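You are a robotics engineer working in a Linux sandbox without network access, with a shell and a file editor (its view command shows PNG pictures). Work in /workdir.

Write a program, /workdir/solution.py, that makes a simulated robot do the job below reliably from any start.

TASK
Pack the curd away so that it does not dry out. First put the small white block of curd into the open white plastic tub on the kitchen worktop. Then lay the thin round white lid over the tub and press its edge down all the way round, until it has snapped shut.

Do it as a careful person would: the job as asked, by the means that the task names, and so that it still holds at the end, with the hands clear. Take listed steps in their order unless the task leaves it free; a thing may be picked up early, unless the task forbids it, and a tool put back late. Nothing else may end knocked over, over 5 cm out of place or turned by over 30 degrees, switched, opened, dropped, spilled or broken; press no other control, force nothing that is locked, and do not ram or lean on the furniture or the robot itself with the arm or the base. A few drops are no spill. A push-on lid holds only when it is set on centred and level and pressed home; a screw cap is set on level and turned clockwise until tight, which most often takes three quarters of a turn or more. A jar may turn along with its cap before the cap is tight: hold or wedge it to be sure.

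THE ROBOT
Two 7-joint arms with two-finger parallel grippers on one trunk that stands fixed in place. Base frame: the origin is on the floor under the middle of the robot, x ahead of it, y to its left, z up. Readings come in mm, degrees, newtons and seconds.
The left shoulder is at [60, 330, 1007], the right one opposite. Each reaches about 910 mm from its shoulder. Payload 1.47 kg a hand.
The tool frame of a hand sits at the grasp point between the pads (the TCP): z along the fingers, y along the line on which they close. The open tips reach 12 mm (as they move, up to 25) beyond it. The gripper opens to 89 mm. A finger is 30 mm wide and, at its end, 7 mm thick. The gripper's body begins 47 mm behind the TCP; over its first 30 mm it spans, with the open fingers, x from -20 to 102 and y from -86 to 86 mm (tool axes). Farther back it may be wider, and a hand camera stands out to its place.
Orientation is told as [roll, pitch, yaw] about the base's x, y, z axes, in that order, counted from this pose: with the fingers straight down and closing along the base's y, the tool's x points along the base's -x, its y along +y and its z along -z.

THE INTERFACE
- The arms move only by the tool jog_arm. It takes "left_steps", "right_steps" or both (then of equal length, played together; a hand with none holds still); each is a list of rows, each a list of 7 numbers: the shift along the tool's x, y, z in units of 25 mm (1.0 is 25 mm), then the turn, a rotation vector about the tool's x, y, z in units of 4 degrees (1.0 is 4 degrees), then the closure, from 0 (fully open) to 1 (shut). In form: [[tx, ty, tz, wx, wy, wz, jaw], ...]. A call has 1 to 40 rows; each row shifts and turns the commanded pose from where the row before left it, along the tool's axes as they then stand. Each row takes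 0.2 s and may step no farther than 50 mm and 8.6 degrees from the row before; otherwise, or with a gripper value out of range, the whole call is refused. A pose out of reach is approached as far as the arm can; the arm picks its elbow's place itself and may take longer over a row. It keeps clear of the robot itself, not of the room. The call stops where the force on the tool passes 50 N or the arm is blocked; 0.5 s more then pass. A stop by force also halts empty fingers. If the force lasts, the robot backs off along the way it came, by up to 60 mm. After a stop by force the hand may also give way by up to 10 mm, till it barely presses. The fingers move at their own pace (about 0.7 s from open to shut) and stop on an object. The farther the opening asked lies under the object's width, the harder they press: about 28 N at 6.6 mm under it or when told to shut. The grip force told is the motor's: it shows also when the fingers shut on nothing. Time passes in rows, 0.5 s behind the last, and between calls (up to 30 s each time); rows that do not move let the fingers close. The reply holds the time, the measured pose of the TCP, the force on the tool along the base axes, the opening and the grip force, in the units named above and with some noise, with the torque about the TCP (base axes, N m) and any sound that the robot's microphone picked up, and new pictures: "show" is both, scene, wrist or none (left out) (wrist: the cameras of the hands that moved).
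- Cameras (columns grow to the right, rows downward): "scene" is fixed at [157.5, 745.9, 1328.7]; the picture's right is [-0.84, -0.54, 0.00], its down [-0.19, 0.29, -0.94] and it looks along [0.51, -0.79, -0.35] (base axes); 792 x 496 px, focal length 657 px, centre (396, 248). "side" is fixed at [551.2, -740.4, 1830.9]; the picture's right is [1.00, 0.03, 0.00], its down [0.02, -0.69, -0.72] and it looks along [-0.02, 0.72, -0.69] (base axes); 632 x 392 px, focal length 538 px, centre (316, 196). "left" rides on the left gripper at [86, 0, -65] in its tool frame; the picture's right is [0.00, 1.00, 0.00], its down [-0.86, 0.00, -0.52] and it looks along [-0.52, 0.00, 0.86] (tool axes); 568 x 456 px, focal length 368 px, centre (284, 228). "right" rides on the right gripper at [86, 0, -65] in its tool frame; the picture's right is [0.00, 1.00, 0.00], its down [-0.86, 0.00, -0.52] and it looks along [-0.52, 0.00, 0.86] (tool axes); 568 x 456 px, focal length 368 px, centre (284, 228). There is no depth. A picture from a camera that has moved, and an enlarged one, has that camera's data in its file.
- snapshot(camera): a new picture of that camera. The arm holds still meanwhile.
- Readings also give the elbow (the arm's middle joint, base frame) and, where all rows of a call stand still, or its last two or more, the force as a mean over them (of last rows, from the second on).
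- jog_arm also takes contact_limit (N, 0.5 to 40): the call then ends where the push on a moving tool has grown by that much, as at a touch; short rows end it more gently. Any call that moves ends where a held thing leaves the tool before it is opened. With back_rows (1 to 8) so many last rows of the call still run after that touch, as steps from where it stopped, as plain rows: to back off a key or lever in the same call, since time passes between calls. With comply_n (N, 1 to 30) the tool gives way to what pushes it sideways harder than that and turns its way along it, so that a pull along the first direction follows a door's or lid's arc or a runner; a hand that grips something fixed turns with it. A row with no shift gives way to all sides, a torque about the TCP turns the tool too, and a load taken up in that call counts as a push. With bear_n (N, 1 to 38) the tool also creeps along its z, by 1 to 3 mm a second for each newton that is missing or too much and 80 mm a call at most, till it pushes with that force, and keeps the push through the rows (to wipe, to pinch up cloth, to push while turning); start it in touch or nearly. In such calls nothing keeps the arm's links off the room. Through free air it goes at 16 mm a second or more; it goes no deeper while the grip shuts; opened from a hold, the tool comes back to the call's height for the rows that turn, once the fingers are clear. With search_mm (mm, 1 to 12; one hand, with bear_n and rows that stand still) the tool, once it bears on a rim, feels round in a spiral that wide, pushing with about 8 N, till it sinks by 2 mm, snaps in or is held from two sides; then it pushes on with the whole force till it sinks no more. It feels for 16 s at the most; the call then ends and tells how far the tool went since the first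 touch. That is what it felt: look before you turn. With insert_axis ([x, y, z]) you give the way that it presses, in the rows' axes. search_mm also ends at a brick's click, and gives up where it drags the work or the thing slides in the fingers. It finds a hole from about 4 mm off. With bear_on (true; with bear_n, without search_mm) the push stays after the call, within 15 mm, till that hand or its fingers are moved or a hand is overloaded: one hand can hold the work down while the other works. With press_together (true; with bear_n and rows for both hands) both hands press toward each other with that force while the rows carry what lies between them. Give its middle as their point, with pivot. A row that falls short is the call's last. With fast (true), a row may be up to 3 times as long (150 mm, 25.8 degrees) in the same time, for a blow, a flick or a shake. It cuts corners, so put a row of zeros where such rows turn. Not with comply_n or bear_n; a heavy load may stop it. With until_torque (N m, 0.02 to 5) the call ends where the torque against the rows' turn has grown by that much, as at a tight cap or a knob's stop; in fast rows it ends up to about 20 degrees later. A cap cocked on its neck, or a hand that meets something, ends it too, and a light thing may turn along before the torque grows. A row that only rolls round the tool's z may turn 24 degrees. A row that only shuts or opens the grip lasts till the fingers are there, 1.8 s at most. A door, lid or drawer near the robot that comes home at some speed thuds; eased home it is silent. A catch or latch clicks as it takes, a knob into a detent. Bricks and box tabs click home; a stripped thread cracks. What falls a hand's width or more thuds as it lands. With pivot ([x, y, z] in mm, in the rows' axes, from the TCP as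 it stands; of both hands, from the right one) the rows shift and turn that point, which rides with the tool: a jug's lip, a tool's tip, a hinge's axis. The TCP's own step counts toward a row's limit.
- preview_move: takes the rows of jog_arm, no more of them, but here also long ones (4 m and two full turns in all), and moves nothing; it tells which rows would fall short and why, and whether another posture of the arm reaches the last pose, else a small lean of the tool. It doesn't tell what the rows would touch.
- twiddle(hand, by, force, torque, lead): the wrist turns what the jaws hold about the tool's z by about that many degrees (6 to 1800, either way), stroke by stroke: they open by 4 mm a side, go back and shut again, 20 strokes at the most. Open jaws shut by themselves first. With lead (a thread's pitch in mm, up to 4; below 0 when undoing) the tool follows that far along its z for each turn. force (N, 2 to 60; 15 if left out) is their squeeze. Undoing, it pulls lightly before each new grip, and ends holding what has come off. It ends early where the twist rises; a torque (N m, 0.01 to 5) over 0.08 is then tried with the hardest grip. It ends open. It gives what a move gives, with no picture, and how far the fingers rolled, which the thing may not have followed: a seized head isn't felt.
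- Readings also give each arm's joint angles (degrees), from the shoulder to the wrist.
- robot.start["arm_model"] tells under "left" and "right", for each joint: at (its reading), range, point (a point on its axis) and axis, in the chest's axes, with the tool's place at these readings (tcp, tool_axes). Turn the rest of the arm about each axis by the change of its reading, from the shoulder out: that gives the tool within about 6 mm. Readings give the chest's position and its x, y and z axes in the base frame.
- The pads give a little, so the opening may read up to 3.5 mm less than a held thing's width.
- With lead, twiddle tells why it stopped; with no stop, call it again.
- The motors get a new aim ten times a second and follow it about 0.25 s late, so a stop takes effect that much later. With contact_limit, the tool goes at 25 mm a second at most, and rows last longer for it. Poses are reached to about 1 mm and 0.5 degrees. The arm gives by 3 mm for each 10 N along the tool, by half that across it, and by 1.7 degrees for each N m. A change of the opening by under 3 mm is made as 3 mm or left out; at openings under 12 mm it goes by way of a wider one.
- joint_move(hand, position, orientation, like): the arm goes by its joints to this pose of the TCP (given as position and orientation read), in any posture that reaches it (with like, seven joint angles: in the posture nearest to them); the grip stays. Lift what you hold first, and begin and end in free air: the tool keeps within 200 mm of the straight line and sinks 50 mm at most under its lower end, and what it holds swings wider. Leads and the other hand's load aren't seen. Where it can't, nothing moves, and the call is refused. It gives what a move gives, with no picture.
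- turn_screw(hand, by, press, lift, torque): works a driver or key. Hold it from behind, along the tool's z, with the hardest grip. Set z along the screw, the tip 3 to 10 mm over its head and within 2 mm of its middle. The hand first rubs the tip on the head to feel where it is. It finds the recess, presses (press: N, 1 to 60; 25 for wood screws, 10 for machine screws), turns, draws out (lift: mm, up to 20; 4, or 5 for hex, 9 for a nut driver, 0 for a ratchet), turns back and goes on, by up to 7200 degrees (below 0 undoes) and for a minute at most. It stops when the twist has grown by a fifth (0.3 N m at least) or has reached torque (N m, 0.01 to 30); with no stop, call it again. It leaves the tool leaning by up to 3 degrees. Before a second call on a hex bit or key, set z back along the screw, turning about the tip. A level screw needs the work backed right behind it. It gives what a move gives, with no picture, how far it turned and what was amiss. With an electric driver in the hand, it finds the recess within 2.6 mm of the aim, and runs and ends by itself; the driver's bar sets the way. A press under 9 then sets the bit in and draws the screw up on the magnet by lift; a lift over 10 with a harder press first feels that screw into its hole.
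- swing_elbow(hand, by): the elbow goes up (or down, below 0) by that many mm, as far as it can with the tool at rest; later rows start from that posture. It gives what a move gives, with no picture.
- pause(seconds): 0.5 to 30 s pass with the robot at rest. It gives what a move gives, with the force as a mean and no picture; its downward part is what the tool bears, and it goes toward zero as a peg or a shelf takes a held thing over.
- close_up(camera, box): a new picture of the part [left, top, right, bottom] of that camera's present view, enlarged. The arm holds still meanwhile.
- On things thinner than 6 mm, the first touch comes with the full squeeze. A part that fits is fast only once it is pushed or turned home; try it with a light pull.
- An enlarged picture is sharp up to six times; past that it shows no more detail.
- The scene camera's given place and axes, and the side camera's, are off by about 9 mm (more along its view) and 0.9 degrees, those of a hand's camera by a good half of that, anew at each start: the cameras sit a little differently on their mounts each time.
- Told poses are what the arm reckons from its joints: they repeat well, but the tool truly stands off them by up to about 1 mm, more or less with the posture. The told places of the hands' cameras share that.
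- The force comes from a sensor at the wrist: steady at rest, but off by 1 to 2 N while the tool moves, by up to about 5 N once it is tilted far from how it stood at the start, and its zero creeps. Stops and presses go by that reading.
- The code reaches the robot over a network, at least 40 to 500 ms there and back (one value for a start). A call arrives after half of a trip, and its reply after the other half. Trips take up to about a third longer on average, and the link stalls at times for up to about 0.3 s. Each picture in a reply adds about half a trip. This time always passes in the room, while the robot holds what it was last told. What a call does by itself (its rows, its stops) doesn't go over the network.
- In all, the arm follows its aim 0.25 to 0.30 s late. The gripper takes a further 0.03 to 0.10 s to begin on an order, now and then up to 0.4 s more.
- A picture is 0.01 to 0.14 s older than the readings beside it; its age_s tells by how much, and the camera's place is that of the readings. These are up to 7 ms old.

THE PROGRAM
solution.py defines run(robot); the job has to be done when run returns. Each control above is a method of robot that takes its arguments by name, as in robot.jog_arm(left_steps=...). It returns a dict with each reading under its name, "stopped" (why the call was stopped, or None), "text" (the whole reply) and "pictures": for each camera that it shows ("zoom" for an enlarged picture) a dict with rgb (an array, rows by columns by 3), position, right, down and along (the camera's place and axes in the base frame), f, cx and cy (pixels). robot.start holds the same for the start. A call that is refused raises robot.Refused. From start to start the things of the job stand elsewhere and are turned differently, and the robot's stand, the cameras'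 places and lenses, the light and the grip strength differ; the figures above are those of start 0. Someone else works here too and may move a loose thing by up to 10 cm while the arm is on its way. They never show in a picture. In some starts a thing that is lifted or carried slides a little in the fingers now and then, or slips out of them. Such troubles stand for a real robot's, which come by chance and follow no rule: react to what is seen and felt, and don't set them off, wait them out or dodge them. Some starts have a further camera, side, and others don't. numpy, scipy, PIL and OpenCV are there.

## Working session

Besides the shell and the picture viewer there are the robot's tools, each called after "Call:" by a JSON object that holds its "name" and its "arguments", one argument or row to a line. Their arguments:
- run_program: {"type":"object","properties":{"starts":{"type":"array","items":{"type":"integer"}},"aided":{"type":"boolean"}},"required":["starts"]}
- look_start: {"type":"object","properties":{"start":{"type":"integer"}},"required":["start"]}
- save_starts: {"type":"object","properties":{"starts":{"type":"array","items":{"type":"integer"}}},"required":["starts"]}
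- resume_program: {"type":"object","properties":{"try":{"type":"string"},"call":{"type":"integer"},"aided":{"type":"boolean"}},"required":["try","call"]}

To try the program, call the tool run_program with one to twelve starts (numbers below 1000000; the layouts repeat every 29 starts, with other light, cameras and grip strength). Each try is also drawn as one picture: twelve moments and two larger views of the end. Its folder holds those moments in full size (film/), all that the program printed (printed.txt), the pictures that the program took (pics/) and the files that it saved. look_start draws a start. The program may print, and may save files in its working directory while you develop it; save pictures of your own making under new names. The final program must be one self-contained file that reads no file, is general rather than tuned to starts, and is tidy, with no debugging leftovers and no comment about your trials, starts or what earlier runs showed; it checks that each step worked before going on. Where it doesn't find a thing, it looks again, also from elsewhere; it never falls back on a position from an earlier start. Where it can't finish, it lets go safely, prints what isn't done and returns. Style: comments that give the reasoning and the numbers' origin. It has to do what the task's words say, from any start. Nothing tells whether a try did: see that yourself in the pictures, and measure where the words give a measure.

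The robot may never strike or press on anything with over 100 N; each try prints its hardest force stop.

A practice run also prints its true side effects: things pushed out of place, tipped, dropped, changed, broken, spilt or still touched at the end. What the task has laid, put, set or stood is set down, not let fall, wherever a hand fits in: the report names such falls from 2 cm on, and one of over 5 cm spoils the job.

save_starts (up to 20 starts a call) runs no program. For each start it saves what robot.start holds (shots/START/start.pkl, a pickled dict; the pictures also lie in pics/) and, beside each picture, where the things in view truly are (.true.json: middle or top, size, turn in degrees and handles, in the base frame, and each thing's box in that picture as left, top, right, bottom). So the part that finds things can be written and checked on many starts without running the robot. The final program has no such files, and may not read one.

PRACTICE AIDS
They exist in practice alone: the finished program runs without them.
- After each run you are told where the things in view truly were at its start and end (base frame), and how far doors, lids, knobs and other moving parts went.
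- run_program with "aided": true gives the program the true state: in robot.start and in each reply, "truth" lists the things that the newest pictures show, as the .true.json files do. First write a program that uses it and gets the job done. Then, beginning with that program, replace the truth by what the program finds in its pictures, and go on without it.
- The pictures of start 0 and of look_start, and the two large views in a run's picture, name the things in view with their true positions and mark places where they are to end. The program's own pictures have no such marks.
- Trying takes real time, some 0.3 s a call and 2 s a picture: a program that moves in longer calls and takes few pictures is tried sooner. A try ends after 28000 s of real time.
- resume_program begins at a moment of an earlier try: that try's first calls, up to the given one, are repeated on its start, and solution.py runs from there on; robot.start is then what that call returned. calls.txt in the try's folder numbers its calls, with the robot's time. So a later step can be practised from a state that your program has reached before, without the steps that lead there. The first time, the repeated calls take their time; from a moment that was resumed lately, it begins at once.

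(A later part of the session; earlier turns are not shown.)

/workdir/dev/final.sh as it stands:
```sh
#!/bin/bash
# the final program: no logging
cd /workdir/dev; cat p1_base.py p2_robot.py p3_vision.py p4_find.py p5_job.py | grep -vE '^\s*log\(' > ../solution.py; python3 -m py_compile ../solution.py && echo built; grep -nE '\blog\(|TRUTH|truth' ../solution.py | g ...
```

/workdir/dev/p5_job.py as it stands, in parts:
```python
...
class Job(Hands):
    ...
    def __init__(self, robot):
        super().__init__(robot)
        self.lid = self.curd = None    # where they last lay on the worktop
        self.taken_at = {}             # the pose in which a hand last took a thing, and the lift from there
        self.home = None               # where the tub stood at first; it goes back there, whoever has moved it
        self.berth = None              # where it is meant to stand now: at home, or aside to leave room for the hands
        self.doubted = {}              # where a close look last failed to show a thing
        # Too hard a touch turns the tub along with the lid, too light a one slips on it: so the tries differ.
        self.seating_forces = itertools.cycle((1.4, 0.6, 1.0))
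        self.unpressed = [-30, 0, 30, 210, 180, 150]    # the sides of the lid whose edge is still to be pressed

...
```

```bash
cd /workdir/dev && sed -i 's/itertools.cycle((1.4, 0.6, 1.0))/itertools.cycle((1.0, 0.6, 1.4))/' p5_job.py && ./final.sh; awk 'length>120' ../solution.py; wc -l ../solution.py; python3 -m pyflakes ../solution.py 2>&1 | head; sed -n 1,300p ../solution.py
```

```text
built
1651 ../solution.py
python3.13: No module named pyflakes
"""Put the curd into the tub, lay the lid on and press it shut.

Plan
  1. Look down on the worktop, find the furniture, tub, lid and curd, and correct the mounts
     of the two hand cameras from several views of a circle of known size.
  2. Take the curd gently by its top and lower it as far into the tub as the hand fits.
  3. The lid is wider than the jaws: draw it over the worktop's edge, pinch it by its faces,
     hook its far edge over the tub's rim and draw the fingers out.
  4. Press across the lid until it snaps, then press its edge down all the way round.
Each step is checked by camera, touch or sound and repeated from a fresh look if it failed, so a
thing that was moved or has slipped is found anew. Every move is checked beforehand against a
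model of the arm and the furniture, since the robot keeps clear of itself only.

Units are mm, degrees and newtons, in the base frame unless the tool frame is named.
"""
import contextlib
import functools
import itertools

import cv2
import numpy as np
from scipy.optimize import least_squares
from scipy.spatial.transform import Rotation

# Measured sizes of the things; their places are always taken from the pictures.
TOP = 830.0                       # height of the worktop
RIM = TOP + 122.0                 # height of the tub's rim
TUB_FLOOR = TOP + 4.0
TUB_R, TUB_FOOT_R = 67.0, 60.5    # outer radius at the rim and at the foot
LID_R, LID_H = 71.0, 9.7
LID_SEATED = RIM + 5.0            # the lid's top when its skirt hangs round the rim
CURD_W, CURD_H = 53.5, 40.0       # a lumpy block, 55 by 52 in plan
CURD_R = 33.0                     # to its corners

OVERLAP = 30.0                    # the fingertips reach this far down the curd, well past its bulge
DRAG = np.array([-80.0, 0, 0])    # a curd in a nook is drawn this far toward the robot: about half a hand's width
BITE = 10.0                       # how far the fingertips reach in over the lid's edge
LAID = RIM + 25.0                 # height of that pinch when laying: the lower finger, 15 mm thick, clears the rim
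DIP = 9.0                         # from that height, this slope puts the lid's far edge down on the rim
OVERSHOOT = 6.0                   # it is lowered this far beyond the middle, so that its far skirt misses the rim
TWIST = 14.0                      # a lid that binds is turned this far either way; its tight spots are 22 apart
ASTRAY = 22.0                     # a tub farther than this from its place is slid back: under half of the 50 allowed
CARRY = RIM + 35.0                # height of the underside of what is carried over the tub

OPEN = 89.0                                        # widest opening of the jaws
CAMERA = np.array([86.0, 0.0, -65.0])              # a hand's camera in the tool frame
CAMERA_TILT = 31.2                                 # it looks this far from the tool's z, toward the fingers
WRIST = 270.0                                      # from the TCP back to the wrist
STRETCHED = 22.0                                   # the elbow's reading when the arm is nearly straight
DOWN = np.diag([-1.0, 1.0, -1.0])                  # the tool's axes at orientation [0, 0, 0]
UP = np.array([0.0, 0.0, 1.0])
NOTHING = np.zeros((0, 4))                         # the load of an empty hand
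SIDE = {"left": 1, "right": -1}
OTHER = {"left": "right", "right": "left"}

# Turns of a downward hand, the easiest first: any, counted from the arm's line of reach, and
# those that put its two fingers about in line with a bearing.
ANY_WAY = np.array([180, 135, 225, 90, 270, 0])
SEESAW = np.array([90, 270, 110, 70, 290, 250, 130, 50, 310, 230])


class Failed(Exception):
    """A step could not be done; the message says why."""


class OutOfReach(Failed):
    """A hand or its camera cannot be brought to a place."""


# ---------------------------------------------------------------- geometry

def at(xy, z):
    return np.array([xy[0], xy[1], z], float)


def bearing(degrees):
    """Level unit vector(s) at this angle from the base's x."""
    a = np.radians(degrees)
    return np.stack([np.cos(a), np.sin(a), np.zeros_like(a)], -1)


def turn(vector):
    return Rotation.from_rotvec(vector, degrees=True).as_matrix()


def turn_between(a, b):
    """Rotation vector, in a's axes, that takes the axes a to the axes b."""
    return Rotation.from_matrix(a.T @ b).as_rotvec(degrees=True)


def distance(a, b):
    """Distance in plan."""
    return float(np.hypot(a[0] - b[0], a[1] - b[1]))


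def downward(yaw, lean=0.0, sideways=0.0):
    """Fingers down and the camera on the side opposite to the bearing `yaw`.

    `lean` swings the fingertips toward that bearing and keeps the closing line level;
    `sideways` swings them along the closing line.
    """
    return turn(UP * yaw) @ turn([sideways, 0, 0]) @ turn([0, -lean, 0]) @ DOWN


def level(heading, dip=0.0):
    """Fingers pointing along `heading`, `dip` below level, one over the other; camera on the left."""
    z = bearing(heading) * np.cos(np.radians(dip)) - UP * np.sin(np.radians(dip))
    x = bearing(heading + 90.0)
    return np.column_stack([x, np.cross(z, x), z])


def tip_reach(width):
    """How far the fingertips stand beyond the TCP. They swing on 55 mm links: 12 open, 25 nearly shut."""
    return np.sqrt(55.0 ** 2 - (width / 2 - 9.0) ** 2) - 30.0


PINCHED = np.array([0.0, 0.0, tip_reach(LID_H) - BITE + LID_R])    # the held lid's middle in the tool frame


def fingertip(axes, width):
    """From the TCP to the middle of the fingertips' lowest edge (a finger is 30 mm wide)."""
    return axes @ [-15.0 * np.clip(axes[2, 0] / 0.05, -1, 1), 0.0, tip_reach(width)]


@functools.lru_cache(maxsize=64)
def hand_balls(width):
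    """The hand as balls (x, y, z, radius) in the tool frame, measured from pictures of it."""
    tip, half = tip_reach(width), width / 2
    knuckle = np.array([48.0 + 0.37 * width, -46.0 - 0.0021 * width ** 2])
    root = np.array([half + 10, tip - 45])
    balls = []
    for s in (-1, 1):
        for x in (-11, 0, 11):
            balls += [(x, s * (half + 4), tip - 4, 4), (x, s * (half + 6), tip - 16, 6),
                      (x, s * (half + 6), tip - 30, 6)]
        balls += [(0, s * y, z, 7) for y, z in np.linspace(root, knuckle, 6)]
        balls += [(0, s * y, z, 8) for y, z in np.linspace(knuckle, (50, -80), 3)]
        balls += [(x, s * y, -57, 10) for x in (-13, 13) for y in (0, 21, 42)]
        balls += [(0, s * 22, -82, 30), (0, s * 17, -118, 35)]
        balls += [(-45, s * 8, z, 14) for z in (-91, -111)]           # box opposite the camera
    balls += [(0, 0, -155, 40), (0, 0, -195, 42)]                     # flange and wrist
    balls += [(45, 0, -113, 7), (58, 0, -104, 7), (71, 0, -96, 7)]    # the camera's strut
    balls += [(92, 0, -74, 22), (100, 0, -84, 20)]                    # the camera
    return np.array(balls, float)


def lid_balls(centre):
    """The lid between level fingers as balls in the tool frame, thick enough to cover its sag."""
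    ring = (LID_R - 8) * bearing(np.arange(0, 360, 20.0))[:, [0, 2, 1]]
    return np.column_stack([centre + np.vstack([ring, ring / 2]), np.full(36, 8.0)])


def placed(balls, position, axes):
    return np.column_stack([balls[:, :3] @ axes.T + position, balls[:, 3]])


class Arm:
    """Kinematics of one arm, from the model in robot.start."""

    def __init__(self, start, hand):
        model = start["arm_model"][hand]
        chest, origin = np.array(start["chest axes"]).T, np.array(start["chest position"])
        self.zero = np.array(model["at"])
        self.low, self.high = np.array(model["range"]).T
        self.points = np.array(model["point"]) @ chest.T + origin
        self.axes = np.array(model["axis"]) @ chest.T
        self.axes /= np.linalg.norm(self.axes, axis=1)[:, None]
        self.tcp = chest @ model["tcp"] + origin
        self.tool = chest @ np.array(model["tool_axes"]).T

    def forward(self, joints):
        """The TCP, the tool's axes, and each joint's point and axis."""
        rotation, shift, points, axes = np.eye(3), np.zeros(3), [], []
        for step, point, axis in zip(turn(self.axes * (joints - self.zero)[:, None]),
                                     self.points, self.axes):
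            points.append(rotation @ point + shift)
            axes.append(rotation @ axis)
            shift = shift + rotation @ (point - step @ point)
            rotation = rotation @ step
        return rotation @ self.tcp + shift, rotation @ self.tool, np.array(points), np.array(axes)

    def solve(self, position, axes, seed, relax=0):
        """Joint angles near `seed` for a pose, or None.

        Damped least squares, in which 300 mm count as one radian. For the first `relax` rounds
        the spare freedom lifts the elbow and keeps off the joints' ends.
        """
        joints, low, high = np.array(seed, float), self.low + 6, self.high - 6
        for k in range(relax + 25):
            tcp, tool, points, joint_axes = self.forward(joints)
            error = np.r_[(position - tcp) / 300, np.radians(tool @ turn_between(tool, axes))]
            if k >= relax and np.abs(error).max() < 0.002:
                return joints
            jacobian = np.vstack([np.cross(joint_axes, tcp - points).T / 300, joint_axes.T])
            wish = np.zeros(7)
            if k < relax:
                wish[:3] = 0.3 * np.cross(joint_axes[:3], points[3] - points[:3])[:, 2] / 300
                wish += 0.02 * (np.maximum(low + 15 - joints, 0) - np.maximum(joints - high + 15, 0))
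            for _ in range(2):    # a joint that would pass its end is left out on the second go
                inverse = jacobian.T @ np.linalg.inv(jacobian @ jacobian.T + 1e-3 * np.eye(6))
                step = np.degrees(inverse @ (error - jacobian @ wish) + wish)
                stuck = ((joints <= low) & (step < 0)) | ((joints >= high) & (step > 0))
                if not stuck.any():
                    break
                jacobian[:, stuck], wish[stuck] = 0, 0
            joints = np.clip(joints + step * min(1, 20 / (np.abs(step).max() + 1e-9)), low, high)
        return None

    def postures(self, position, axes):
        """Elbow-up postures for a pose: the wrist unflipped for a downward hand, flipped for a level one."""
        reach = position - self.points[0]
        if np.linalg.norm(position - WRIST * axes[:, 2] - self.points[1]) > 800:    # more than the arm is long
            return []
        swing = np.degrees(np.arctan2(reach[1], reach[0])) * np.sign(self.axes[0, 2])
        flat = axes[2, 2] > -0.35
        found = []
        for twist, bend in [(-140, 70), (140, 70)] if flat else [(0, 70)]:
            seed = np.array([swing, 25, 0, 120 if flat else 95, twist, bend, 0], float)
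            _, tool, _, joint_axes = self.forward(seed)
            roll = turn_between(tool, axes)[2] * np.sign(joint_axes[6] @ tool[:, 2])
            for last in [roll] if abs(roll) < 130 else [roll, -roll]:
                seed[6] = np.clip(last, -160, 160)
                joints = self.solve(position, axes, seed, relax=20)
                if joints is not None and joints[3] > STRETCHED + 6:
                    found.append(joints)
        return found

    def roll(self, joints):
        """Postures along half a turn of the hand about its fingers, the way that the last joint has room for."""
        return joints - np.outer(np.linspace(0, np.copysign(180, joints[6]), 13), np.eye(7)[6])

    def balls(self, joints):
        """Elbow, forearm and wrist as balls; the radii take in the motors' housings."""
        _, _, points, axes = self.forward(joints)
        elbow, wrist = points[3], points[5]
        kink = wrist - axes[4] * ((wrist - elbow) @ axes[4]) * 0.75
        head = points[6] + axes[6] * ((wrist - points[6]) @ axes[6])
        return np.array([[*elbow, 75], [*wrist, 68], [*head, 55]]
                        + [[*p, 55] for p in np.linspace(kink, wrist, 5)[:-1]])


class Room:
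    """What the hands must keep clear of. The robot stands square to the worktop.

    Three landmarks are found in the pictures: the worktop's front edge, the seam between its
    two slabs (the wire rack is fixed to the right one) and the side of the wooden crate (the
    stereo stands behind it). The furniture is measured from them, as boxes of x, y and z ranges.
    While the seam is not seen, the rack and the side table are taken as large as they could be.
    """

    def __init__(self, edge, crate, seam=None):
        self.edge, self.crate = edge, crate
        self.stereo = crate - 240                               # the stereo's right side
        self.end = -415.0 if seam is None else seam - 615       # the worktop's right end
        self.tub = None
        e, s, far = edge, self.stereo, 2000
        rack = far if seam is None else seam - 113
        self.worktop = np.array([[e - 1, far, -far, far, 0, TOP]], float)
        self.furniture = np.array([
            [e + 262, far, s - 3, far, TOP, 1168],                      # stereo
            [e + 245, far, s + 12, far, 865, 965],                      # its cassette flaps
            [e + 235, far, s + 20, far, 995, 1045],                     # its knobs
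            [e + 320, far, s, far, 1168, 1340],                         # what stands on it
            [e + 290, far, -far, rack, TOP, 1350],                      # wire rack
            [e + 250, far, -far, far, 1340, far],                       # wall cupboards
            [e - 17, e + 237, crate, far, TOP, 945],                    # crate
            [e - 17, e + 27, crate, crate + 40, TOP, 1002],             # its corner posts
            [e + 195, e + 237, crate, crate + 40, TOP, 1002],
            [e - 17, e + 237, crate + 380, crate + 420, TOP, 1002],
            [e - 40, far, -far, self.end - 30, 0, 1000],                # side table with baskets
            [-200, 135, -430, 430, 0, 742],                             # the robot's own stand
        ], float)

    def clearance(self, balls, tub=True, worktop=True):
        """Smallest gap between the balls and the room."""
        boxes = np.vstack([self.furniture, self.worktop]) if worktop else self.furniture
        p, r = balls[:, None, :3], balls[:, 3]
        out = np.maximum(np.maximum(boxes[:, 0::2] - p, p - boxes[:, 1::2]), 0)
        gap = (np.linalg.norm(out, axis=2).min(1) - r).min()
        if tub and self.tub is not None:
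            wall = np.interp(balls[:, 2], [TOP, RIM], [TUB_FOOT_R, TUB_R]) + 1
            radial = np.maximum(np.hypot(*(balls[:, :2] - self.tub).T) - wall, 0)
            gap = min(gap, (np.hypot(radial, np.maximum(balls[:, 2] - LID_SEATED, 0)) - r).min())
        return float(gap)


def wall_gap(balls):
    """Smallest gap between the balls and the wall of the open tub, with its axis at x = y = 0."""
    heights = np.minimum(balls[:, 2], RIM)
    wall = np.interp(heights, [TOP, RIM], [TUB_FOOT_R, TUB_R]) - 1.5
    return float((np.hypot(np.hypot(*balls[:, :2].T) - wall, balls[:, 2] - heights) - balls[:, 3]).min())


# ---------------------------------------------------------------- moving

class Hands:
    """The robot's controls as moves to poses, with the latest readings."""

    def __init__(self, robot):
        self.robot = robot
```

```bash
cd /workdir && sed -n 300,870p solution.py
```

```text
        self.robot = robot
        self.state = dict(robot.start)
        self.arms = {hand: Arm(robot.start, hand) for hand in SIDE}
        self.asked = {hand: OPEN for hand in SIDE}                # the opening last asked for
        self.load = {hand: NOTHING for hand in SIDE}              # what it holds, as balls in the tool frame
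        self.mount = {hand: np.zeros(6) for hand in SIDE}         # correction of its camera
        self.zero = {hand: 0.0 for hand in SIDE}                  # the push that it reads in free air
        self.room = Room(edge=500.0, crate=200.0)                 # on the safe side, until it is seen
        self.snapped = False                                      # the lid has been heard to snap

    def call(self, control, **arguments):
        reply = getattr(self.robot, control)(**arguments)
        self.state.update(reply)
        self.snapped |= any(line.startswith("heard") and "snap" in line
                            for line in reply["text"].splitlines())
        return reply

    def pose(self, hand):
        angles = self.state[hand + "_orientation"]
        return (np.array(self.state[hand + "_position"], float),
                Rotation.from_euler("xyz", angles, degrees=True).as_matrix() @ DOWN)

    def joints(self, hand):
        return np.array(self.state[hand + "_joint angles"], float)

    def width(self, hand):
        return self.state[hand + "_gripper_width"]

    def squeeze(self, hand):
        """The grip force as a mean of three readings, since one alone is off by 0.3 N."""
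        return np.mean([self.call("pause", seconds=0.5)[hand + "_finger_force"] for _ in range(3)])

    def holds(self, hand):
        """True while what the hand took is still between its fingers.

        Without the lid they shut to under half its thickness; without the curd they stay where
        they are, and their force falls to its noise.
        """
        if len(self.load[hand]) > 0:
            if self.width(hand) < 5 or self.state[hand + "_finger_force"] < 0.7 and self.squeeze(hand) < 0.7:
                self.load[hand] = NOTHING
        return len(self.load[hand]) > 0

    def check_held(self, hand):
        if not self.holds(hand):
            raise Failed(f"what the {hand} hand held slipped out")

    def shape(self, hand):
        balls = hand_balls(self.width(hand))
        return np.vstack([balls, self.load[hand]]) if self.holds(hand) else balls

    def closure(self, hand):
        return float(np.clip(1 - self.asked[hand] / OPEN, 0, 1))

    def grip(self, hand, width):
        if abs(width - self.asked[hand]) > 1:
            self.asked[hand] = width
            self.call("jog_arm", **{hand + "_steps": [[0.0] * 6 + [self.closure(hand)]] * 3})

    def line(self, hand, position, axes=None, step=25.0, **options):
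        """Straight to a pose, `step` mm or 6 degrees a row. True if the move was stopped on the way.

        The rows count in 25 mm and 4 degrees; a still one at the end lets the lagging arm arrive.
        """
        for _ in range(4):
            start, now = self.pose(hand)
            spin = np.zeros(3) if axes is None else turn_between(now, axes)
            count = int(np.clip(np.ceil(max(np.linalg.norm(position - start) / step,
                                            np.linalg.norm(spin) / 6.0)), 1, 39))
            rows = []
            for _ in range(count):
                shift = now.T @ (position - start) / count
                rows.append([*map(float, shift / 25), *map(float, spin / count / 4), self.closure(hand)])
                now = now @ turn(spin / count)
            rows.append([0.0] * 6 + [self.closure(hand)])
            stopped = self.call("jog_arm", **{hand + "_steps": rows}, **options)["stopped"]
            if not self.load_shifted(hand, stopped):
                return bool(stopped)
        return True

    def load_shifted(self, hand, stopped):
        """True if a move was stopped only because the load shifted between the pads, so that it may go on."""
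        if "left the tool" not in str(stopped):
            return False
        self.call("pause", seconds=0.5)
        if len(self.load[hand]) > 0:
            self.check_held(hand)
        return True

    def move(self, hand, position, axes=None, step=25.0, within=3.0):
        """A straight move through free air, which has to arrive."""
        for _ in range(3):
            if self.line(hand, position, axes, step):
                break
            if np.linalg.norm(self.pose(hand)[0] - position) < within:
                return
        raise Failed(f"the {hand} hand did not get where it was sent")

    def shift(self, hand, by, step=15.0, **options):
        return self.line(hand, self.pose(hand)[0] + by, step=step, **options)

    def touch_down(self, hand, position, axes):
        """Come down slowly on something that is expected under this pose. True if it was met.

        2 N is the lightest touch that stands out from the moving sensor's error.
        """
        self.move(hand, position + 14 * UP, axes)
        self.zero[hand] = -axes[:, 2] @ self.call("pause", seconds=0.5)[hand + "_contact_force"]
        return self.line(hand, position - 8 * UP, axes, step=1.0, contact_limit=2.0)

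    def rub(self, hand, goal, axes, force, step):
        """After touch_down: go on level to this place, bearing down with `force`."""
        bear = float(max(force + self.zero[hand], 1.0))
        self.line(hand, at(goal, self.pose(hand)[0][2]), axes, step, bear_n=bear)

    def gap(self, hand, joints, shape=None, **what):
        """Smallest gap between the room and the arm with its hand, in this posture."""
        arm = self.arms[hand]
        shape = self.shape(hand) if shape is None else shape
        return min(self.room.clearance(placed(shape, *arm.forward(joints)[:2]), **what),
                   self.room.clearance(arm.balls(joints)))

    def posture(self, hand, position, axes, margin=20.0, shape=None):
        """The posture with the highest elbow that keeps `margin` from the room, or None."""
        arm = self.arms[hand]
        shape = self.shape(hand) if shape is None else shape
        if self.room.clearance(placed(shape, position, axes)) <= margin:
            return None
        free = [q for q in arm.postures(position, axes) if self.gap(hand, q, shape) > margin]
        return max(free, key=lambda q: arm.forward(q)[2][3, 2], default=None)

    def sweep(self, hand, joints, positions, shape=None, axes=None, **what):
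        """Smallest gap while the tool goes from this posture straight through the positions; -1 if it cannot.

        On the first leg it turns to `axes`, if they are given.
        """
        arm = self.arms[hand]
        start, now = arm.forward(joints)[:2]
        spin, least = np.zeros(3) if axes is None else turn_between(now, axes), np.inf
        for end in positions:
            count = int(max(np.linalg.norm(end - start) / 20, np.linalg.norm(spin) / 10)) + 1
            for position in np.linspace(start, end, count + 1)[1:]:
                now = now @ turn(spin / count)
                joints = arm.solve(position, now, joints)
                if joints is None or joints[3] < STRETCHED:
                    return -1.0
                least = min(least, self.gap(hand, joints, shape, **what))
            start, spin = end, np.zeros(3)
        return least

    def route(self, hand, joints, barred):
        """Postures that lead to this one through free air, by way of a higher or nearer place if need be.

        `barred` lists pairs of postures between which the robot has refused to go.
        """
        arm, now = self.arms[hand], tuple(self.joints(hand))

        def detours(q):
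            """The same grip drawn back and up: a little, over the crate's posts, or clear of the worktop."""
            position, axes = arm.forward(q)[:2]
            for x, z in ((position[0] - 25, position[2] + 70), (position[0] - 50, 1070),
                         (self.room.edge + 130, 1070), (self.room.edge - 60, 1130)):
                aside = arm.solve(np.array([min(position[0], x), position[1], max(position[2], z)]), axes, q)
                if aside is not None:
                    yield tuple(aside)

        @functools.cache
        def gap(a, b):
            """The smallest gap on a leg; it counts as wide if it is hardly less than at an end."""
            if any(np.abs(np.subtract((a, b), leg)).max() < 15 for leg in barred):
                return -1.0
            gaps = [self.gap(hand, q) for q in np.linspace(a, b, 25)]
            return np.inf if min(gaps) > min(gaps[0], gaps[-1]) - 2 else min(gaps)

        stops = [*detours(np.array(now)), *list(detours(joints))[::-1]]
        if barred:    # a long swing is easier in two halves
            stops.append(tuple((now + joints) / 2))
        stops = [q for q in stops if self.gap(hand, np.array(q)) > 12]
        for margin, count in itertools.product((20.0, 10.0), range(5)):
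            for route in itertools.combinations(stops, count):
                route += (tuple(joints),)
                if all(gap(a, b) > margin for a, b in zip((now,) + route, route)):
                    return route
        raise Failed(f"no free way for the {hand} arm")

    def transfer(self, hand, joints):
        """To a posture in free air, by the joints."""
        barred = []
        for _ in range(6):
            if np.abs(joints - self.joints(hand)).max() < 1:
                return
            for stop in self.route(hand, joints, barred):
                position, axes = self.arms[hand].forward(np.array(stop))[:2]
                angles = Rotation.from_matrix(axes @ DOWN).as_euler("xyz", degrees=True)
                try:
                    stopped = self.call("joint_move", hand=hand, position=position.tolist(),
                                        orientation=angles.tolist(), like=[*map(float, stop)])["stopped"]
                except self.robot.Refused:
                    barred.append((self.joints(hand), stop))
                    break
                if self.load_shifted(hand, stopped):
                    break
                if stopped:
                    raise Failed(f"the {hand} arm was stopped on its way")
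            else:
                return
        raise Failed(f"the robot finds no way for the {hand} arm")

    def back_off(self, hand):
        """Into free air after a step went wrong: straight up over the tub, elsewhere back or up."""
        position, axes = self.pose(hand)
        if position[2] < RIM + 50 and position[0] > self.room.edge - 70:
            in_tub = self.room.tub is not None and distance(position, self.room.tub) < 45 and axes[2, 2] < -0.5
            if in_tub or self.holds(hand) and position[2] > RIM:
                self.shift(hand, (RIM + (85 if in_tub else 50) - position[2]) * UP)
            elif not self.holds(hand) or axes[2, 2] < -0.5:
                joints = self.joints(hand)
                least = min(self.gap(hand, joints, worktop=False) - 2, 3)
                for way in (-70 * axes[:, 2], 35 * (UP - axes[:, 2]), 70 * UP):    # the first that is free
                    if self.sweep(hand, joints, [position + way], worktop=False) > least:
                        self.shift(hand, way)
                        break

    def park(self, hand):
        """Out of the other hand's way, beside the robot and short of the worktop."""
        position = np.array([400.0, 450.0 * SIDE[hand], 1190.0])
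        if np.linalg.norm(self.pose(hand)[0] - position) > 20:
            self.transfer(hand, self.arms[hand].postures(position, downward(180, -20))[0])

    def picture(self, hand):
        return View(self.call("snapshot", camera=hand)["pictures"][hand], self.mount[hand], self.shape(hand))

    def azimuth(self, hand, point):
        reach = point[:2] - self.arms[hand].points[1, :2]
        return float(np.degrees(np.arctan2(reach[1], reach[0])))

    def look(self, hand, point, height=280.0, swing=0.0, slant=0.0, around=0.0):
        """A picture of `point` from `height` above it; from 280 mm, a pixel covers 0.75 mm.

        The camera leans back by `slant`, or as much more as the room and the reach demand;
        `swing` turns the hand about the line of sight, `around` takes it round the point.
        """
        shape = self.shape(hand) if self.holds(hand) else hand_balls(OPEN)
        for more, higher in itertools.product((0, 8, 16, 24, 32, 40), (0, 70)):
            for toward in (self.azimuth(hand, point) + around, 0.0):
                tip = turn(-(slant + more) * bearing(toward + 90))
                axes = tip @ downward(180 + toward + swing, -CAMERA_TILT)
                joints = self.posture(hand, point + (height + higher) * tip @ UP - axes @ CAMERA, axes, 20.0, shape)
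                if joints is not None:
                    self.transfer(hand, joints)
                    if not self.holds(hand):    # open fingers leave the middle of the picture free
                        self.grip(hand, OPEN)
                    return self.picture(hand)
        raise OutOfReach(f"the {hand} camera cannot be brought over {np.round(point[:2])}")


# ---------------------------------------------------------------- seeing

class View:
    """A picture with its camera; `mount` (a shift and a turn in the camera's axes) corrects the told place."""

    def __init__(self, picture, mount, hand):
        self.picture, self.hand = picture, hand    # `hand`: the balls of the hand and its load
        told = np.array([picture["right"], picture["down"], picture["along"]], float)
        self.position = picture["position"] + mount[:3] @ told
        self.axes = turn(mount[3:]).T @ told
        self.f, self.centre = picture["f"], np.array([picture["cx"], picture["cy"]])
        self._colours = None

    def remounted(self, mount):
        return View(self.picture, mount, self.hand)

    def colours(self):
        """The picture, smoothed, plus 12 to damp the grain in the dark; NaN where the fingers are."""
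        if self._colours is None:
            image = cv2.GaussianBlur(self.picture["rgb"].astype(np.float32), (0, 0), 0.7) + 12
            fingers = np.zeros(image.shape[:2], np.uint8)
            sight = turn([0, -CAMERA_TILT, 0]) @ turn([0, 0, 90])
            for (x, y, z), r in zip((self.hand[:, :3] - CAMERA) @ sight, self.hand[:, 3]):
                if z > 40:    # 6 mm are added for the error of the mount
                    u, v = self.centre + self.f * np.array([x, y]) / z
                    cv2.circle(fingers, (int(u), int(v)), int(self.f * (r + 6) / z), 1, -1)
            image[fingers > 0] = np.nan
            self._colours = image
        return self._colours

    def pixel(self, points):
        local = (points - self.position) @ self.axes.T
        return self.centre + self.f * local[..., :2] / np.maximum(local[..., 2:], 1.0)

    def on_plane(self, pixels, z):
        rays = np.concatenate([(pixels - self.centre) / self.f, np.ones_like(pixels[..., :1])], -1) @ self.axes
< truncated lines 293-299 >
...                    borderValue=(np.nan,) * 3)

    def plan(self, z, xs, ys):
        """The picture as a map of the plane at height z: rows along x, columns along y."""
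        x, y = np.meshgrid(xs, ys, indexing="ij")
        return self.sample(np.stack([x, y, np.full_like(x, z)], -1))


def brightness(colours):
    """On a log scale, so that differences do not depend on the light."""
    return np.log(colours.mean(-1))


class Ring:
    """A level circle fitted to the outline of the lid, or of the tub's rim or foot.

    `share` is the part of the round on which the outline was found, `scale` its size over the true
    size (more than 1: it is nearer to the camera than thought). A thing in full view gives a share
    near 1, one that the fingers half hide about 0.5, chance edges up to 0.3.
    """

    def __init__(self, view, centre, radius, z):
        self.view, self.centre, self.scale, self.share = view, np.array(centre[:2], float), 1.0, 0.0
        around = bearing(np.arange(0, 360, 3.0))
        play = 0.002 if radius == TUB_FOOT_R else 0.08    # a short arc does not tell its size
        for band in (7.0, 4.0, 2.5):    # the outline is sought in an ever narrower band round the last fit
            heights = np.full(len(around), float(z))
            if radius == LID_R:    # where the lid's skirt faces the camera, its foot is the outline
                facing = around @ (view.position - at(self.centre, z)) > radius
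                heights -= np.where(facing, LID_H, 1.0)
            offsets = np.arange(-band, band + 0.01, 0.25)
            points = at(self.centre, 0) + around[:, None] * (radius * self.scale + offsets)[:, None]
            points[..., 2] = heights[:, None]
            slope = np.nan_to_num(np.gradient(brightness(view.sample(points)), 0.25, axis=1))
            slope = cv2.GaussianBlur(slope, (0, 0), 1.5, sigmaY=0.5)
            # White things end in a fall of brightness. The tub's rim may instead show as a
            # rise, 1 mm farther in, against its own shaded inside.
            strength = np.maximum(-slope, 0.6 * slope) if radius == TUB_R else -slope
            best, rows = strength.argmax(1), np.arange(len(around))
            good = (best > 0) & (best < len(offsets) - 1) & (strength[rows, best] > 0.015)    # above the grain
            if radius == TUB_FOOT_R:    # only the side that faces the camera shows
                good &= around @ (view.position - at(self.centre, z)) > radius + 30
            if good.sum() < 20:
                self.share = 0.0
                return
            self.pixels = view.pixel(points[rows, best])[good]
            self.radii = (radius - 1.0 * (slope[rows, best] > 0))[good]
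            self.heights = heights[good]
            fit = least_squares(lambda g: self.misfit(view, g[:2], g[2]), [*self.centre, self.scale],
                                bounds=([-np.inf, -np.inf, 1 - play], [np.inf, np.inf, 1 + play]),
                                x_scale=[1, 1, 0.015], loss="cauchy", f_scale=1.0)
            self.centre, self.scale = fit.x[:2], fit.x[2]
            self.share = float((np.abs(fit.fun) < 1.2).sum() / len(around))

    def misfit(self, view, centre, scale=1.0):
        return np.hypot(*(view.on_plane(self.pixels, self.heights)[:, :2] - centre).T) - self.radii * scale


def find_ring(view, radius, z, near, within, beyond=0.0):
    """The best circle of this radius at height z whose centre is `beyond` to `within` mm from `near`."""
    cell, half = 2.0, within + radius + 10
    xs, ys = (np.arange(c - half, c + half, cell) for c in near[:2])
    image = brightness(view.plan(z - (LID_H / 2 if radius == LID_R else 0), xs, ys))
    gx, gy = (np.nan_to_num(g) for g in np.gradient(image))
    # Every edge votes with its direction, doubled so that its sign does not matter; faint edges vote less.
    slope = gx + 1j * gy
    votes = slope ** 2 / (np.abs(slope) ** 2 + 0.02 ** 2)
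    span = np.arange(-int(radius / cell) - 3, int(radius / cell) + 4) * cell
    spoke = span[:, None] + 1j * span[None, :]
    kernel = np.exp(-((np.abs(spoke) - radius) / 2.5) ** 2) * np.exp(2j * np.angle(spoke))
    score = sum(cv2.filter2D(part(votes).astype(np.float32), -1, part(kernel).astype(np.float32),
                             borderType=cv2.BORDER_CONSTANT) for part in (np.real, np.imag))
    away = np.hypot(xs[:, None] - near[0], ys[None, :] - near[1])
    score[(away > within) | (away < beyond)] = -np.inf
    rings = []
    for _ in range(3):
        i, j = np.unravel_index(score.argmax(), score.shape)
        rings.append(Ring(view, (xs[i], ys[j]), radius, z))
        score[max(i - 3, 0):i + 4, max(j - 3, 0):j + 4] = -np.inf
    return max(rings, key=lambda ring: ring.share)


def fit_mount(rings):
    """The camera's mount that makes several views of one circle agree, and the worst view's misfit."""
    def misfits(guess):
        return [ring.misfit(ring.view.remounted(guess[:6]), guess[6:]) for ring in rings]

    def residuals(guess):
        # A view is good to about 0.5 mm, however many points it has; the mount is told to 5 to 8 mm and 0.5 degrees.
        views = [np.arcsinh(m / 1.5) * 1.5 / (0.5 * np.sqrt(len(m) / 2)) for m in misfits(guess)]
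        return np.concatenate(views + [guess[:3] / [5.0, 5.0, 8.0], guess[3:6] / 0.5])

    best = least_squares(residuals, np.r_[np.zeros(6), rings[0].centre]).x
    return best[:6], max(np.median(np.abs(m)) for m in misfits(best))


def tint(colours):
    """Red against green and blue against green, on a log scale: the same in light and shade."""
    logs = np.log(colours)
    return logs[..., [0, 2]] - logs[..., [1]]


def find_edge(view, near, within, ys):
    """The x of the worktop's front edge, where its grey gives way to the floor, or None."""
    xs = np.arange(near - within, near + within + 20, 0.5)
    colours = view.plan(TOP, xs, ys)
    if np.isfinite(colours[-30:, :, 0]).mean() < 0.2:
        return None
    grey = np.nanmedian(tint(colours[-30:]), axis=(0, 1))
    seen = np.isfinite(colours[..., 0])
    like = np.linalg.norm(np.nan_to_num(tint(colours)) - grey, axis=-1) < 0.11    # the tiles are far redder
    votes = ((like & seen).sum(1) - 0.5 * seen.sum(1)) / len(ys)
    # The edge is the cut that leaves the most grey behind it and the least before it.
    cut = np.cumsum(votes).argmin()
    if not 8 < cut < len(xs) - 30 or votes[cut - 8:cut].mean() > -0.1:
        return None
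    return float(xs[cut])


def find_crate(view, edge):
    """The y of the crate's side, the first orange wood left of the worktop's middle, or of the view's end."""
    ys = np.arange(100.0, 700.0, 2.0)
    colours = view.plan(TOP, np.arange(edge + 50, edge + 200, 2.0), ys)
    shades = tint(colours)
    grey = np.nanmedian(shades[:, ys < 220], axis=(0, 1))
    wood = (shades - grey) @ [1, -1] > 0.18    # a fifth more red, against blue, than the worktop has
    blocked = wood.mean(0) + np.isnan(colours[..., 0]).mean(0) > 0.7
    return float(ys[blocked.argmax()] if blocked.any() else ys[-1])


def find_seam(views, edge, crate):
    """The y of the groove that runs from the worktop's edge to the wall, or None."""
    xs, ys = np.arange(edge + 10, edge + 260, 4.0), np.arange(-200.0, crate - 30, 0.5)
    scores = []
    for view in views:
        image = brightness(view.plan(TOP, xs, ys))
        # A groove is darker than the slabs 3 mm to either side, along a good part of its length.
        groove = np.nan_to_num(np.minimum(np.roll(image, 6, 1), np.roll(image, -6, 1)) - image)
        scores.append((cv2.dilate(groove, np.ones((1, 5), np.uint8)) > 0.04).mean(0))
    score = np.max(scores, 0)
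    return float(ys[score.argmax()]) if score.max() > 0.35 else None


def silhouette(view, z, xs, ys, rounds):
    """Which cells of a plan at height z are covered by the hull of these (centre, radius, height) circles."""
    points = np.vstack([at(c, h) + r * bearing(np.arange(0, 360, 10.0)) for c, r, h in rounds])
    flat = view.on_plane(view.pixel(points), z)
    cells = np.column_stack([(flat[:, 1] - ys[0]) / (ys[1] - ys[0]), (flat[:, 0] - xs[0]) / (xs[1] - xs[0])])
    hull = cv2.convexHull(np.clip(cells, -1e4, 1e4).round().astype(np.int32))
    return cv2.fillConvexPoly(np.zeros((len(xs), len(ys)), np.uint8), hull, 1) > 0


def block_reach(view, centre, yaw, ways):
    """How far a curd-sized block at this place seems to reach along each way, on the plane through its middle."""
    corners, z = np.array(list(itertools.product((-1, 1), repeat=3)), float), TOP + CURD_H / 2
    # A box with rounded edges and bulging sides.
    body = np.vstack([corners * [CURD_W / 2 - 4, CURD_W / 2 - 4, CURD_H / 2 - 7],
                      corners * [CURD_W / 2 - 11, CURD_W / 2 - 11, CURD_H / 2],
                      bearing(np.arange(0, 360, 90.0)) * CURD_W / 2])
    return ((view.on_plane(view.pixel(at(centre, z) + body @ turn(UP * yaw).T), z)[:, :2] - centre) @ ways.T).max(0)


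def fit_block(view, outline):
    """Centre, turn and misfit of the curd-sized block whose outline is nearest to this one."""
    ways = bearing(np.arange(0, 360, 10.0))[:, :2]
    middle, fits = (outline.max(0) + outline.min(0)) / 2, []
    for yaw in range(0, 90, 3):
        gap = ((outline - middle) @ ways.T).max(0) - block_reach(view, middle, yaw, ways)
        shift = 2 * gap @ ways / len(ways)
        rest = gap - ways @ shift
        fits.append((np.hypot(rest.std(), 0.5 * rest.mean()), yaw, middle + shift))
    misfit, yaw, centre = min(fits, key=lambda fit: fit[0])
    return centre, float(yaw), float(misfit)


def trace_outline(view, centre, z):
    """The closed line round `centre` along which the brightness falls most sharply, shaded flanks included."""
    ways, radii = bearing(np.arange(0, 360, 5.0)), np.arange(18.0, 52.0, 0.5)
    points = at(centre, z) + ways[:, None] * radii[:, None]
    fall = np.nan_to_num(-np.gradient(brightness(view.sample(points)), axis=1))
    gain = np.sqrt(np.maximum(fall - cv2.blur(fall, (17, 1)), 0))    # sharp steps count, slopes do not
    cost = 0.015 * np.abs(radii[:, None] - radii) ** 1.5
    total, links = np.zeros(len(radii)), []
    for row in np.tile(gain, (3, 1)):    # three times round, so that the middle lap closes on itself
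        links.append((total - cost).argmax(1))
        total = (total - cost).max(1) + row
    path = [total.argmax()]
    for link in links[:0:-1]:
        path.append(link[path[-1]])
    return points[np.arange(len(ways)), path[::-1][len(ways):2 * len(ways)], :2]


def outline_step(view, centre, outline):
    """The fall of brightness across an outline that 70 % of it reach; only the curd has a sharp one all round."""
    out = (outline - centre) / np.linalg.norm(outline - centre, axis=1)[:, None]
    sides = np.insert(outline + np.array([-3, 3])[:, None, None] * out, 2, TOP + CURD_H / 2, axis=2)
    inner, outer = brightness(view.sample(sides))
    return np.percentile(np.nan_to_num(inner - outer, nan=0.2), 30)


def find_curd(view, room, lid):
    """Centre, turn and outline of the best curd-like bright patch on the worktop, or None."""
    z, cell = TOP + CURD_H / 2, 3.0
    xs, ys = np.arange(room.edge - 60, room.edge + 460, cell), np.arange(-560.0, room.crate + 60, cell)
    colours = cv2.GaussianBlur(view.plan(z, xs, ys), (3, 3), 1.0)
    x, y = np.meshgrid(xs, ys, indexing="ij")
    free = np.isfinite(colours[..., 0]) & (x > room.edge + 5) & (y < room.crate)
    free &= (x < room.edge + 285) | (y < room.stereo + 15)    # not under the stereo
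    if room.tub is not None:
        free &= ~silhouette(view, z, xs, ys, [(room.tub, TUB_FOOT_R + 7, TOP), (room.tub, TUB_R + 7, RIM)])
    if lid is not None:
        free &= ~silhouette(view, z, xs, ys, [(lid, LID_R + 7, TOP), (lid, LID_R + 7, TOP + LID_H)])
    if free.sum() < 700:
        return None
    pale = np.linalg.norm(np.nan_to_num(tint(colours)) - np.median(tint(colours[free]), 0), axis=-1) < 0.2
    image = np.where(free & pale, brightness(colours), np.nan)

    def ring(radius):
        """For each cell, the brightness at twelve places round it, in rising order; unseen ones last."""
        steps = np.round(radius / cell * bearing(np.arange(0, 360, 30.0))[:, :2]).astype(int)
        return np.sort([np.roll(image, step, (0, 1)) for step in steps], 0)

    # The curd is a third brighter than the grey worktop: most of its top outshines most of its surround.
    inside, outside = ring(13.0), ring(46.0)
    seen = np.isfinite(outside).sum(0)
    contrast = inside[3] - np.take_along_axis(outside, (seen * 0.75).astype(int)[None], 0)[0]
    contrast = np.where((seen >= 4) & np.isfinite(inside[8]), contrast, 0)
    found = []
    for _ in range(4):
        best, peak = contrast.argmax(), contrast.max()
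        if peak < 0.07:
            break
        near = np.hypot(x - x.flat[best], y - y.flat[best]) < 35
        centre = np.array([grid[near & (contrast > 0.7 * peak)].mean() for grid in (x, y)])
        for _ in range(2):
            outline = trace_outline(view, centre, z)
            centre, yaw, misfit = fit_block(view, outline)
        step = outline_step(view, centre, outline)
        # In the arm's shadow the contrast is low, and the outline has to tell. The curd fits to 1.5 mm
        # (3 mm on its side) with a step of 0.4; glints on the furniture fit worse and have half that step.
        doubt = misfit - 5 * peak - 6 * step
        if step > 0.15 and doubt < 0.8:
            found.append((doubt, (centre, yaw, outline)))
        contrast[near] = 0
    return min(found, key=lambda fit: fit[0])[1] if found else None


def curd_is_at(view, centre, yaw):
    """True if, along most of the outline that the curd would have there, it is brighter inside than outside."""
    ways = bearing(np.arange(0, 360, 10.0))
    reach = block_reach(view, centre, yaw, ways[:, :2])
    inner, outer = brightness(view.sample(at(centre, TOP + CURD_H / 2) + ways * (reach + [[-14], [6]])[..., None]))
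    return np.nanmedian(inner - outer) > 0.14    # the flank toward the camera lies in shade


def disc(view, centre, radius, z):
    """Brightness on a 1 mm grid over a level disc; NaN outside it."""
    span = np.arange(-radius, radius + 1.0)
    image = brightness(view.plan(z, centre[0] + span, centre[1] + span))
    return np.where(np.hypot(span[:, None], span) <= radius, image, np.nan)


def is_covered(view, centre):
    """True if an even surface lies at the height of the rim; an open tub is shaded inside."""
    low, high = np.nanpercentile(disc(view, centre, 55, RIM), [10, 90])
    return high - low < 0.27    # the lid gives about 0.1 at most, the shade 0.5 or more


def floor_relief(view, centre):
    """How uneven the middle of the tub's floor looks. Bare, it gives 0.02 at most; the curd's outline 0.06 or more."""
    image = disc(view, centre, 44, TUB_FLOOR + CURD_H / 2)
    fine, coarse = (cv2.GaussianBlur(image, (k, k), sigma) for k, sigma in ((5, 1.2), (13, 3.5)))
    return float(np.nanpercentile(np.abs(fine - coarse), 93))
```

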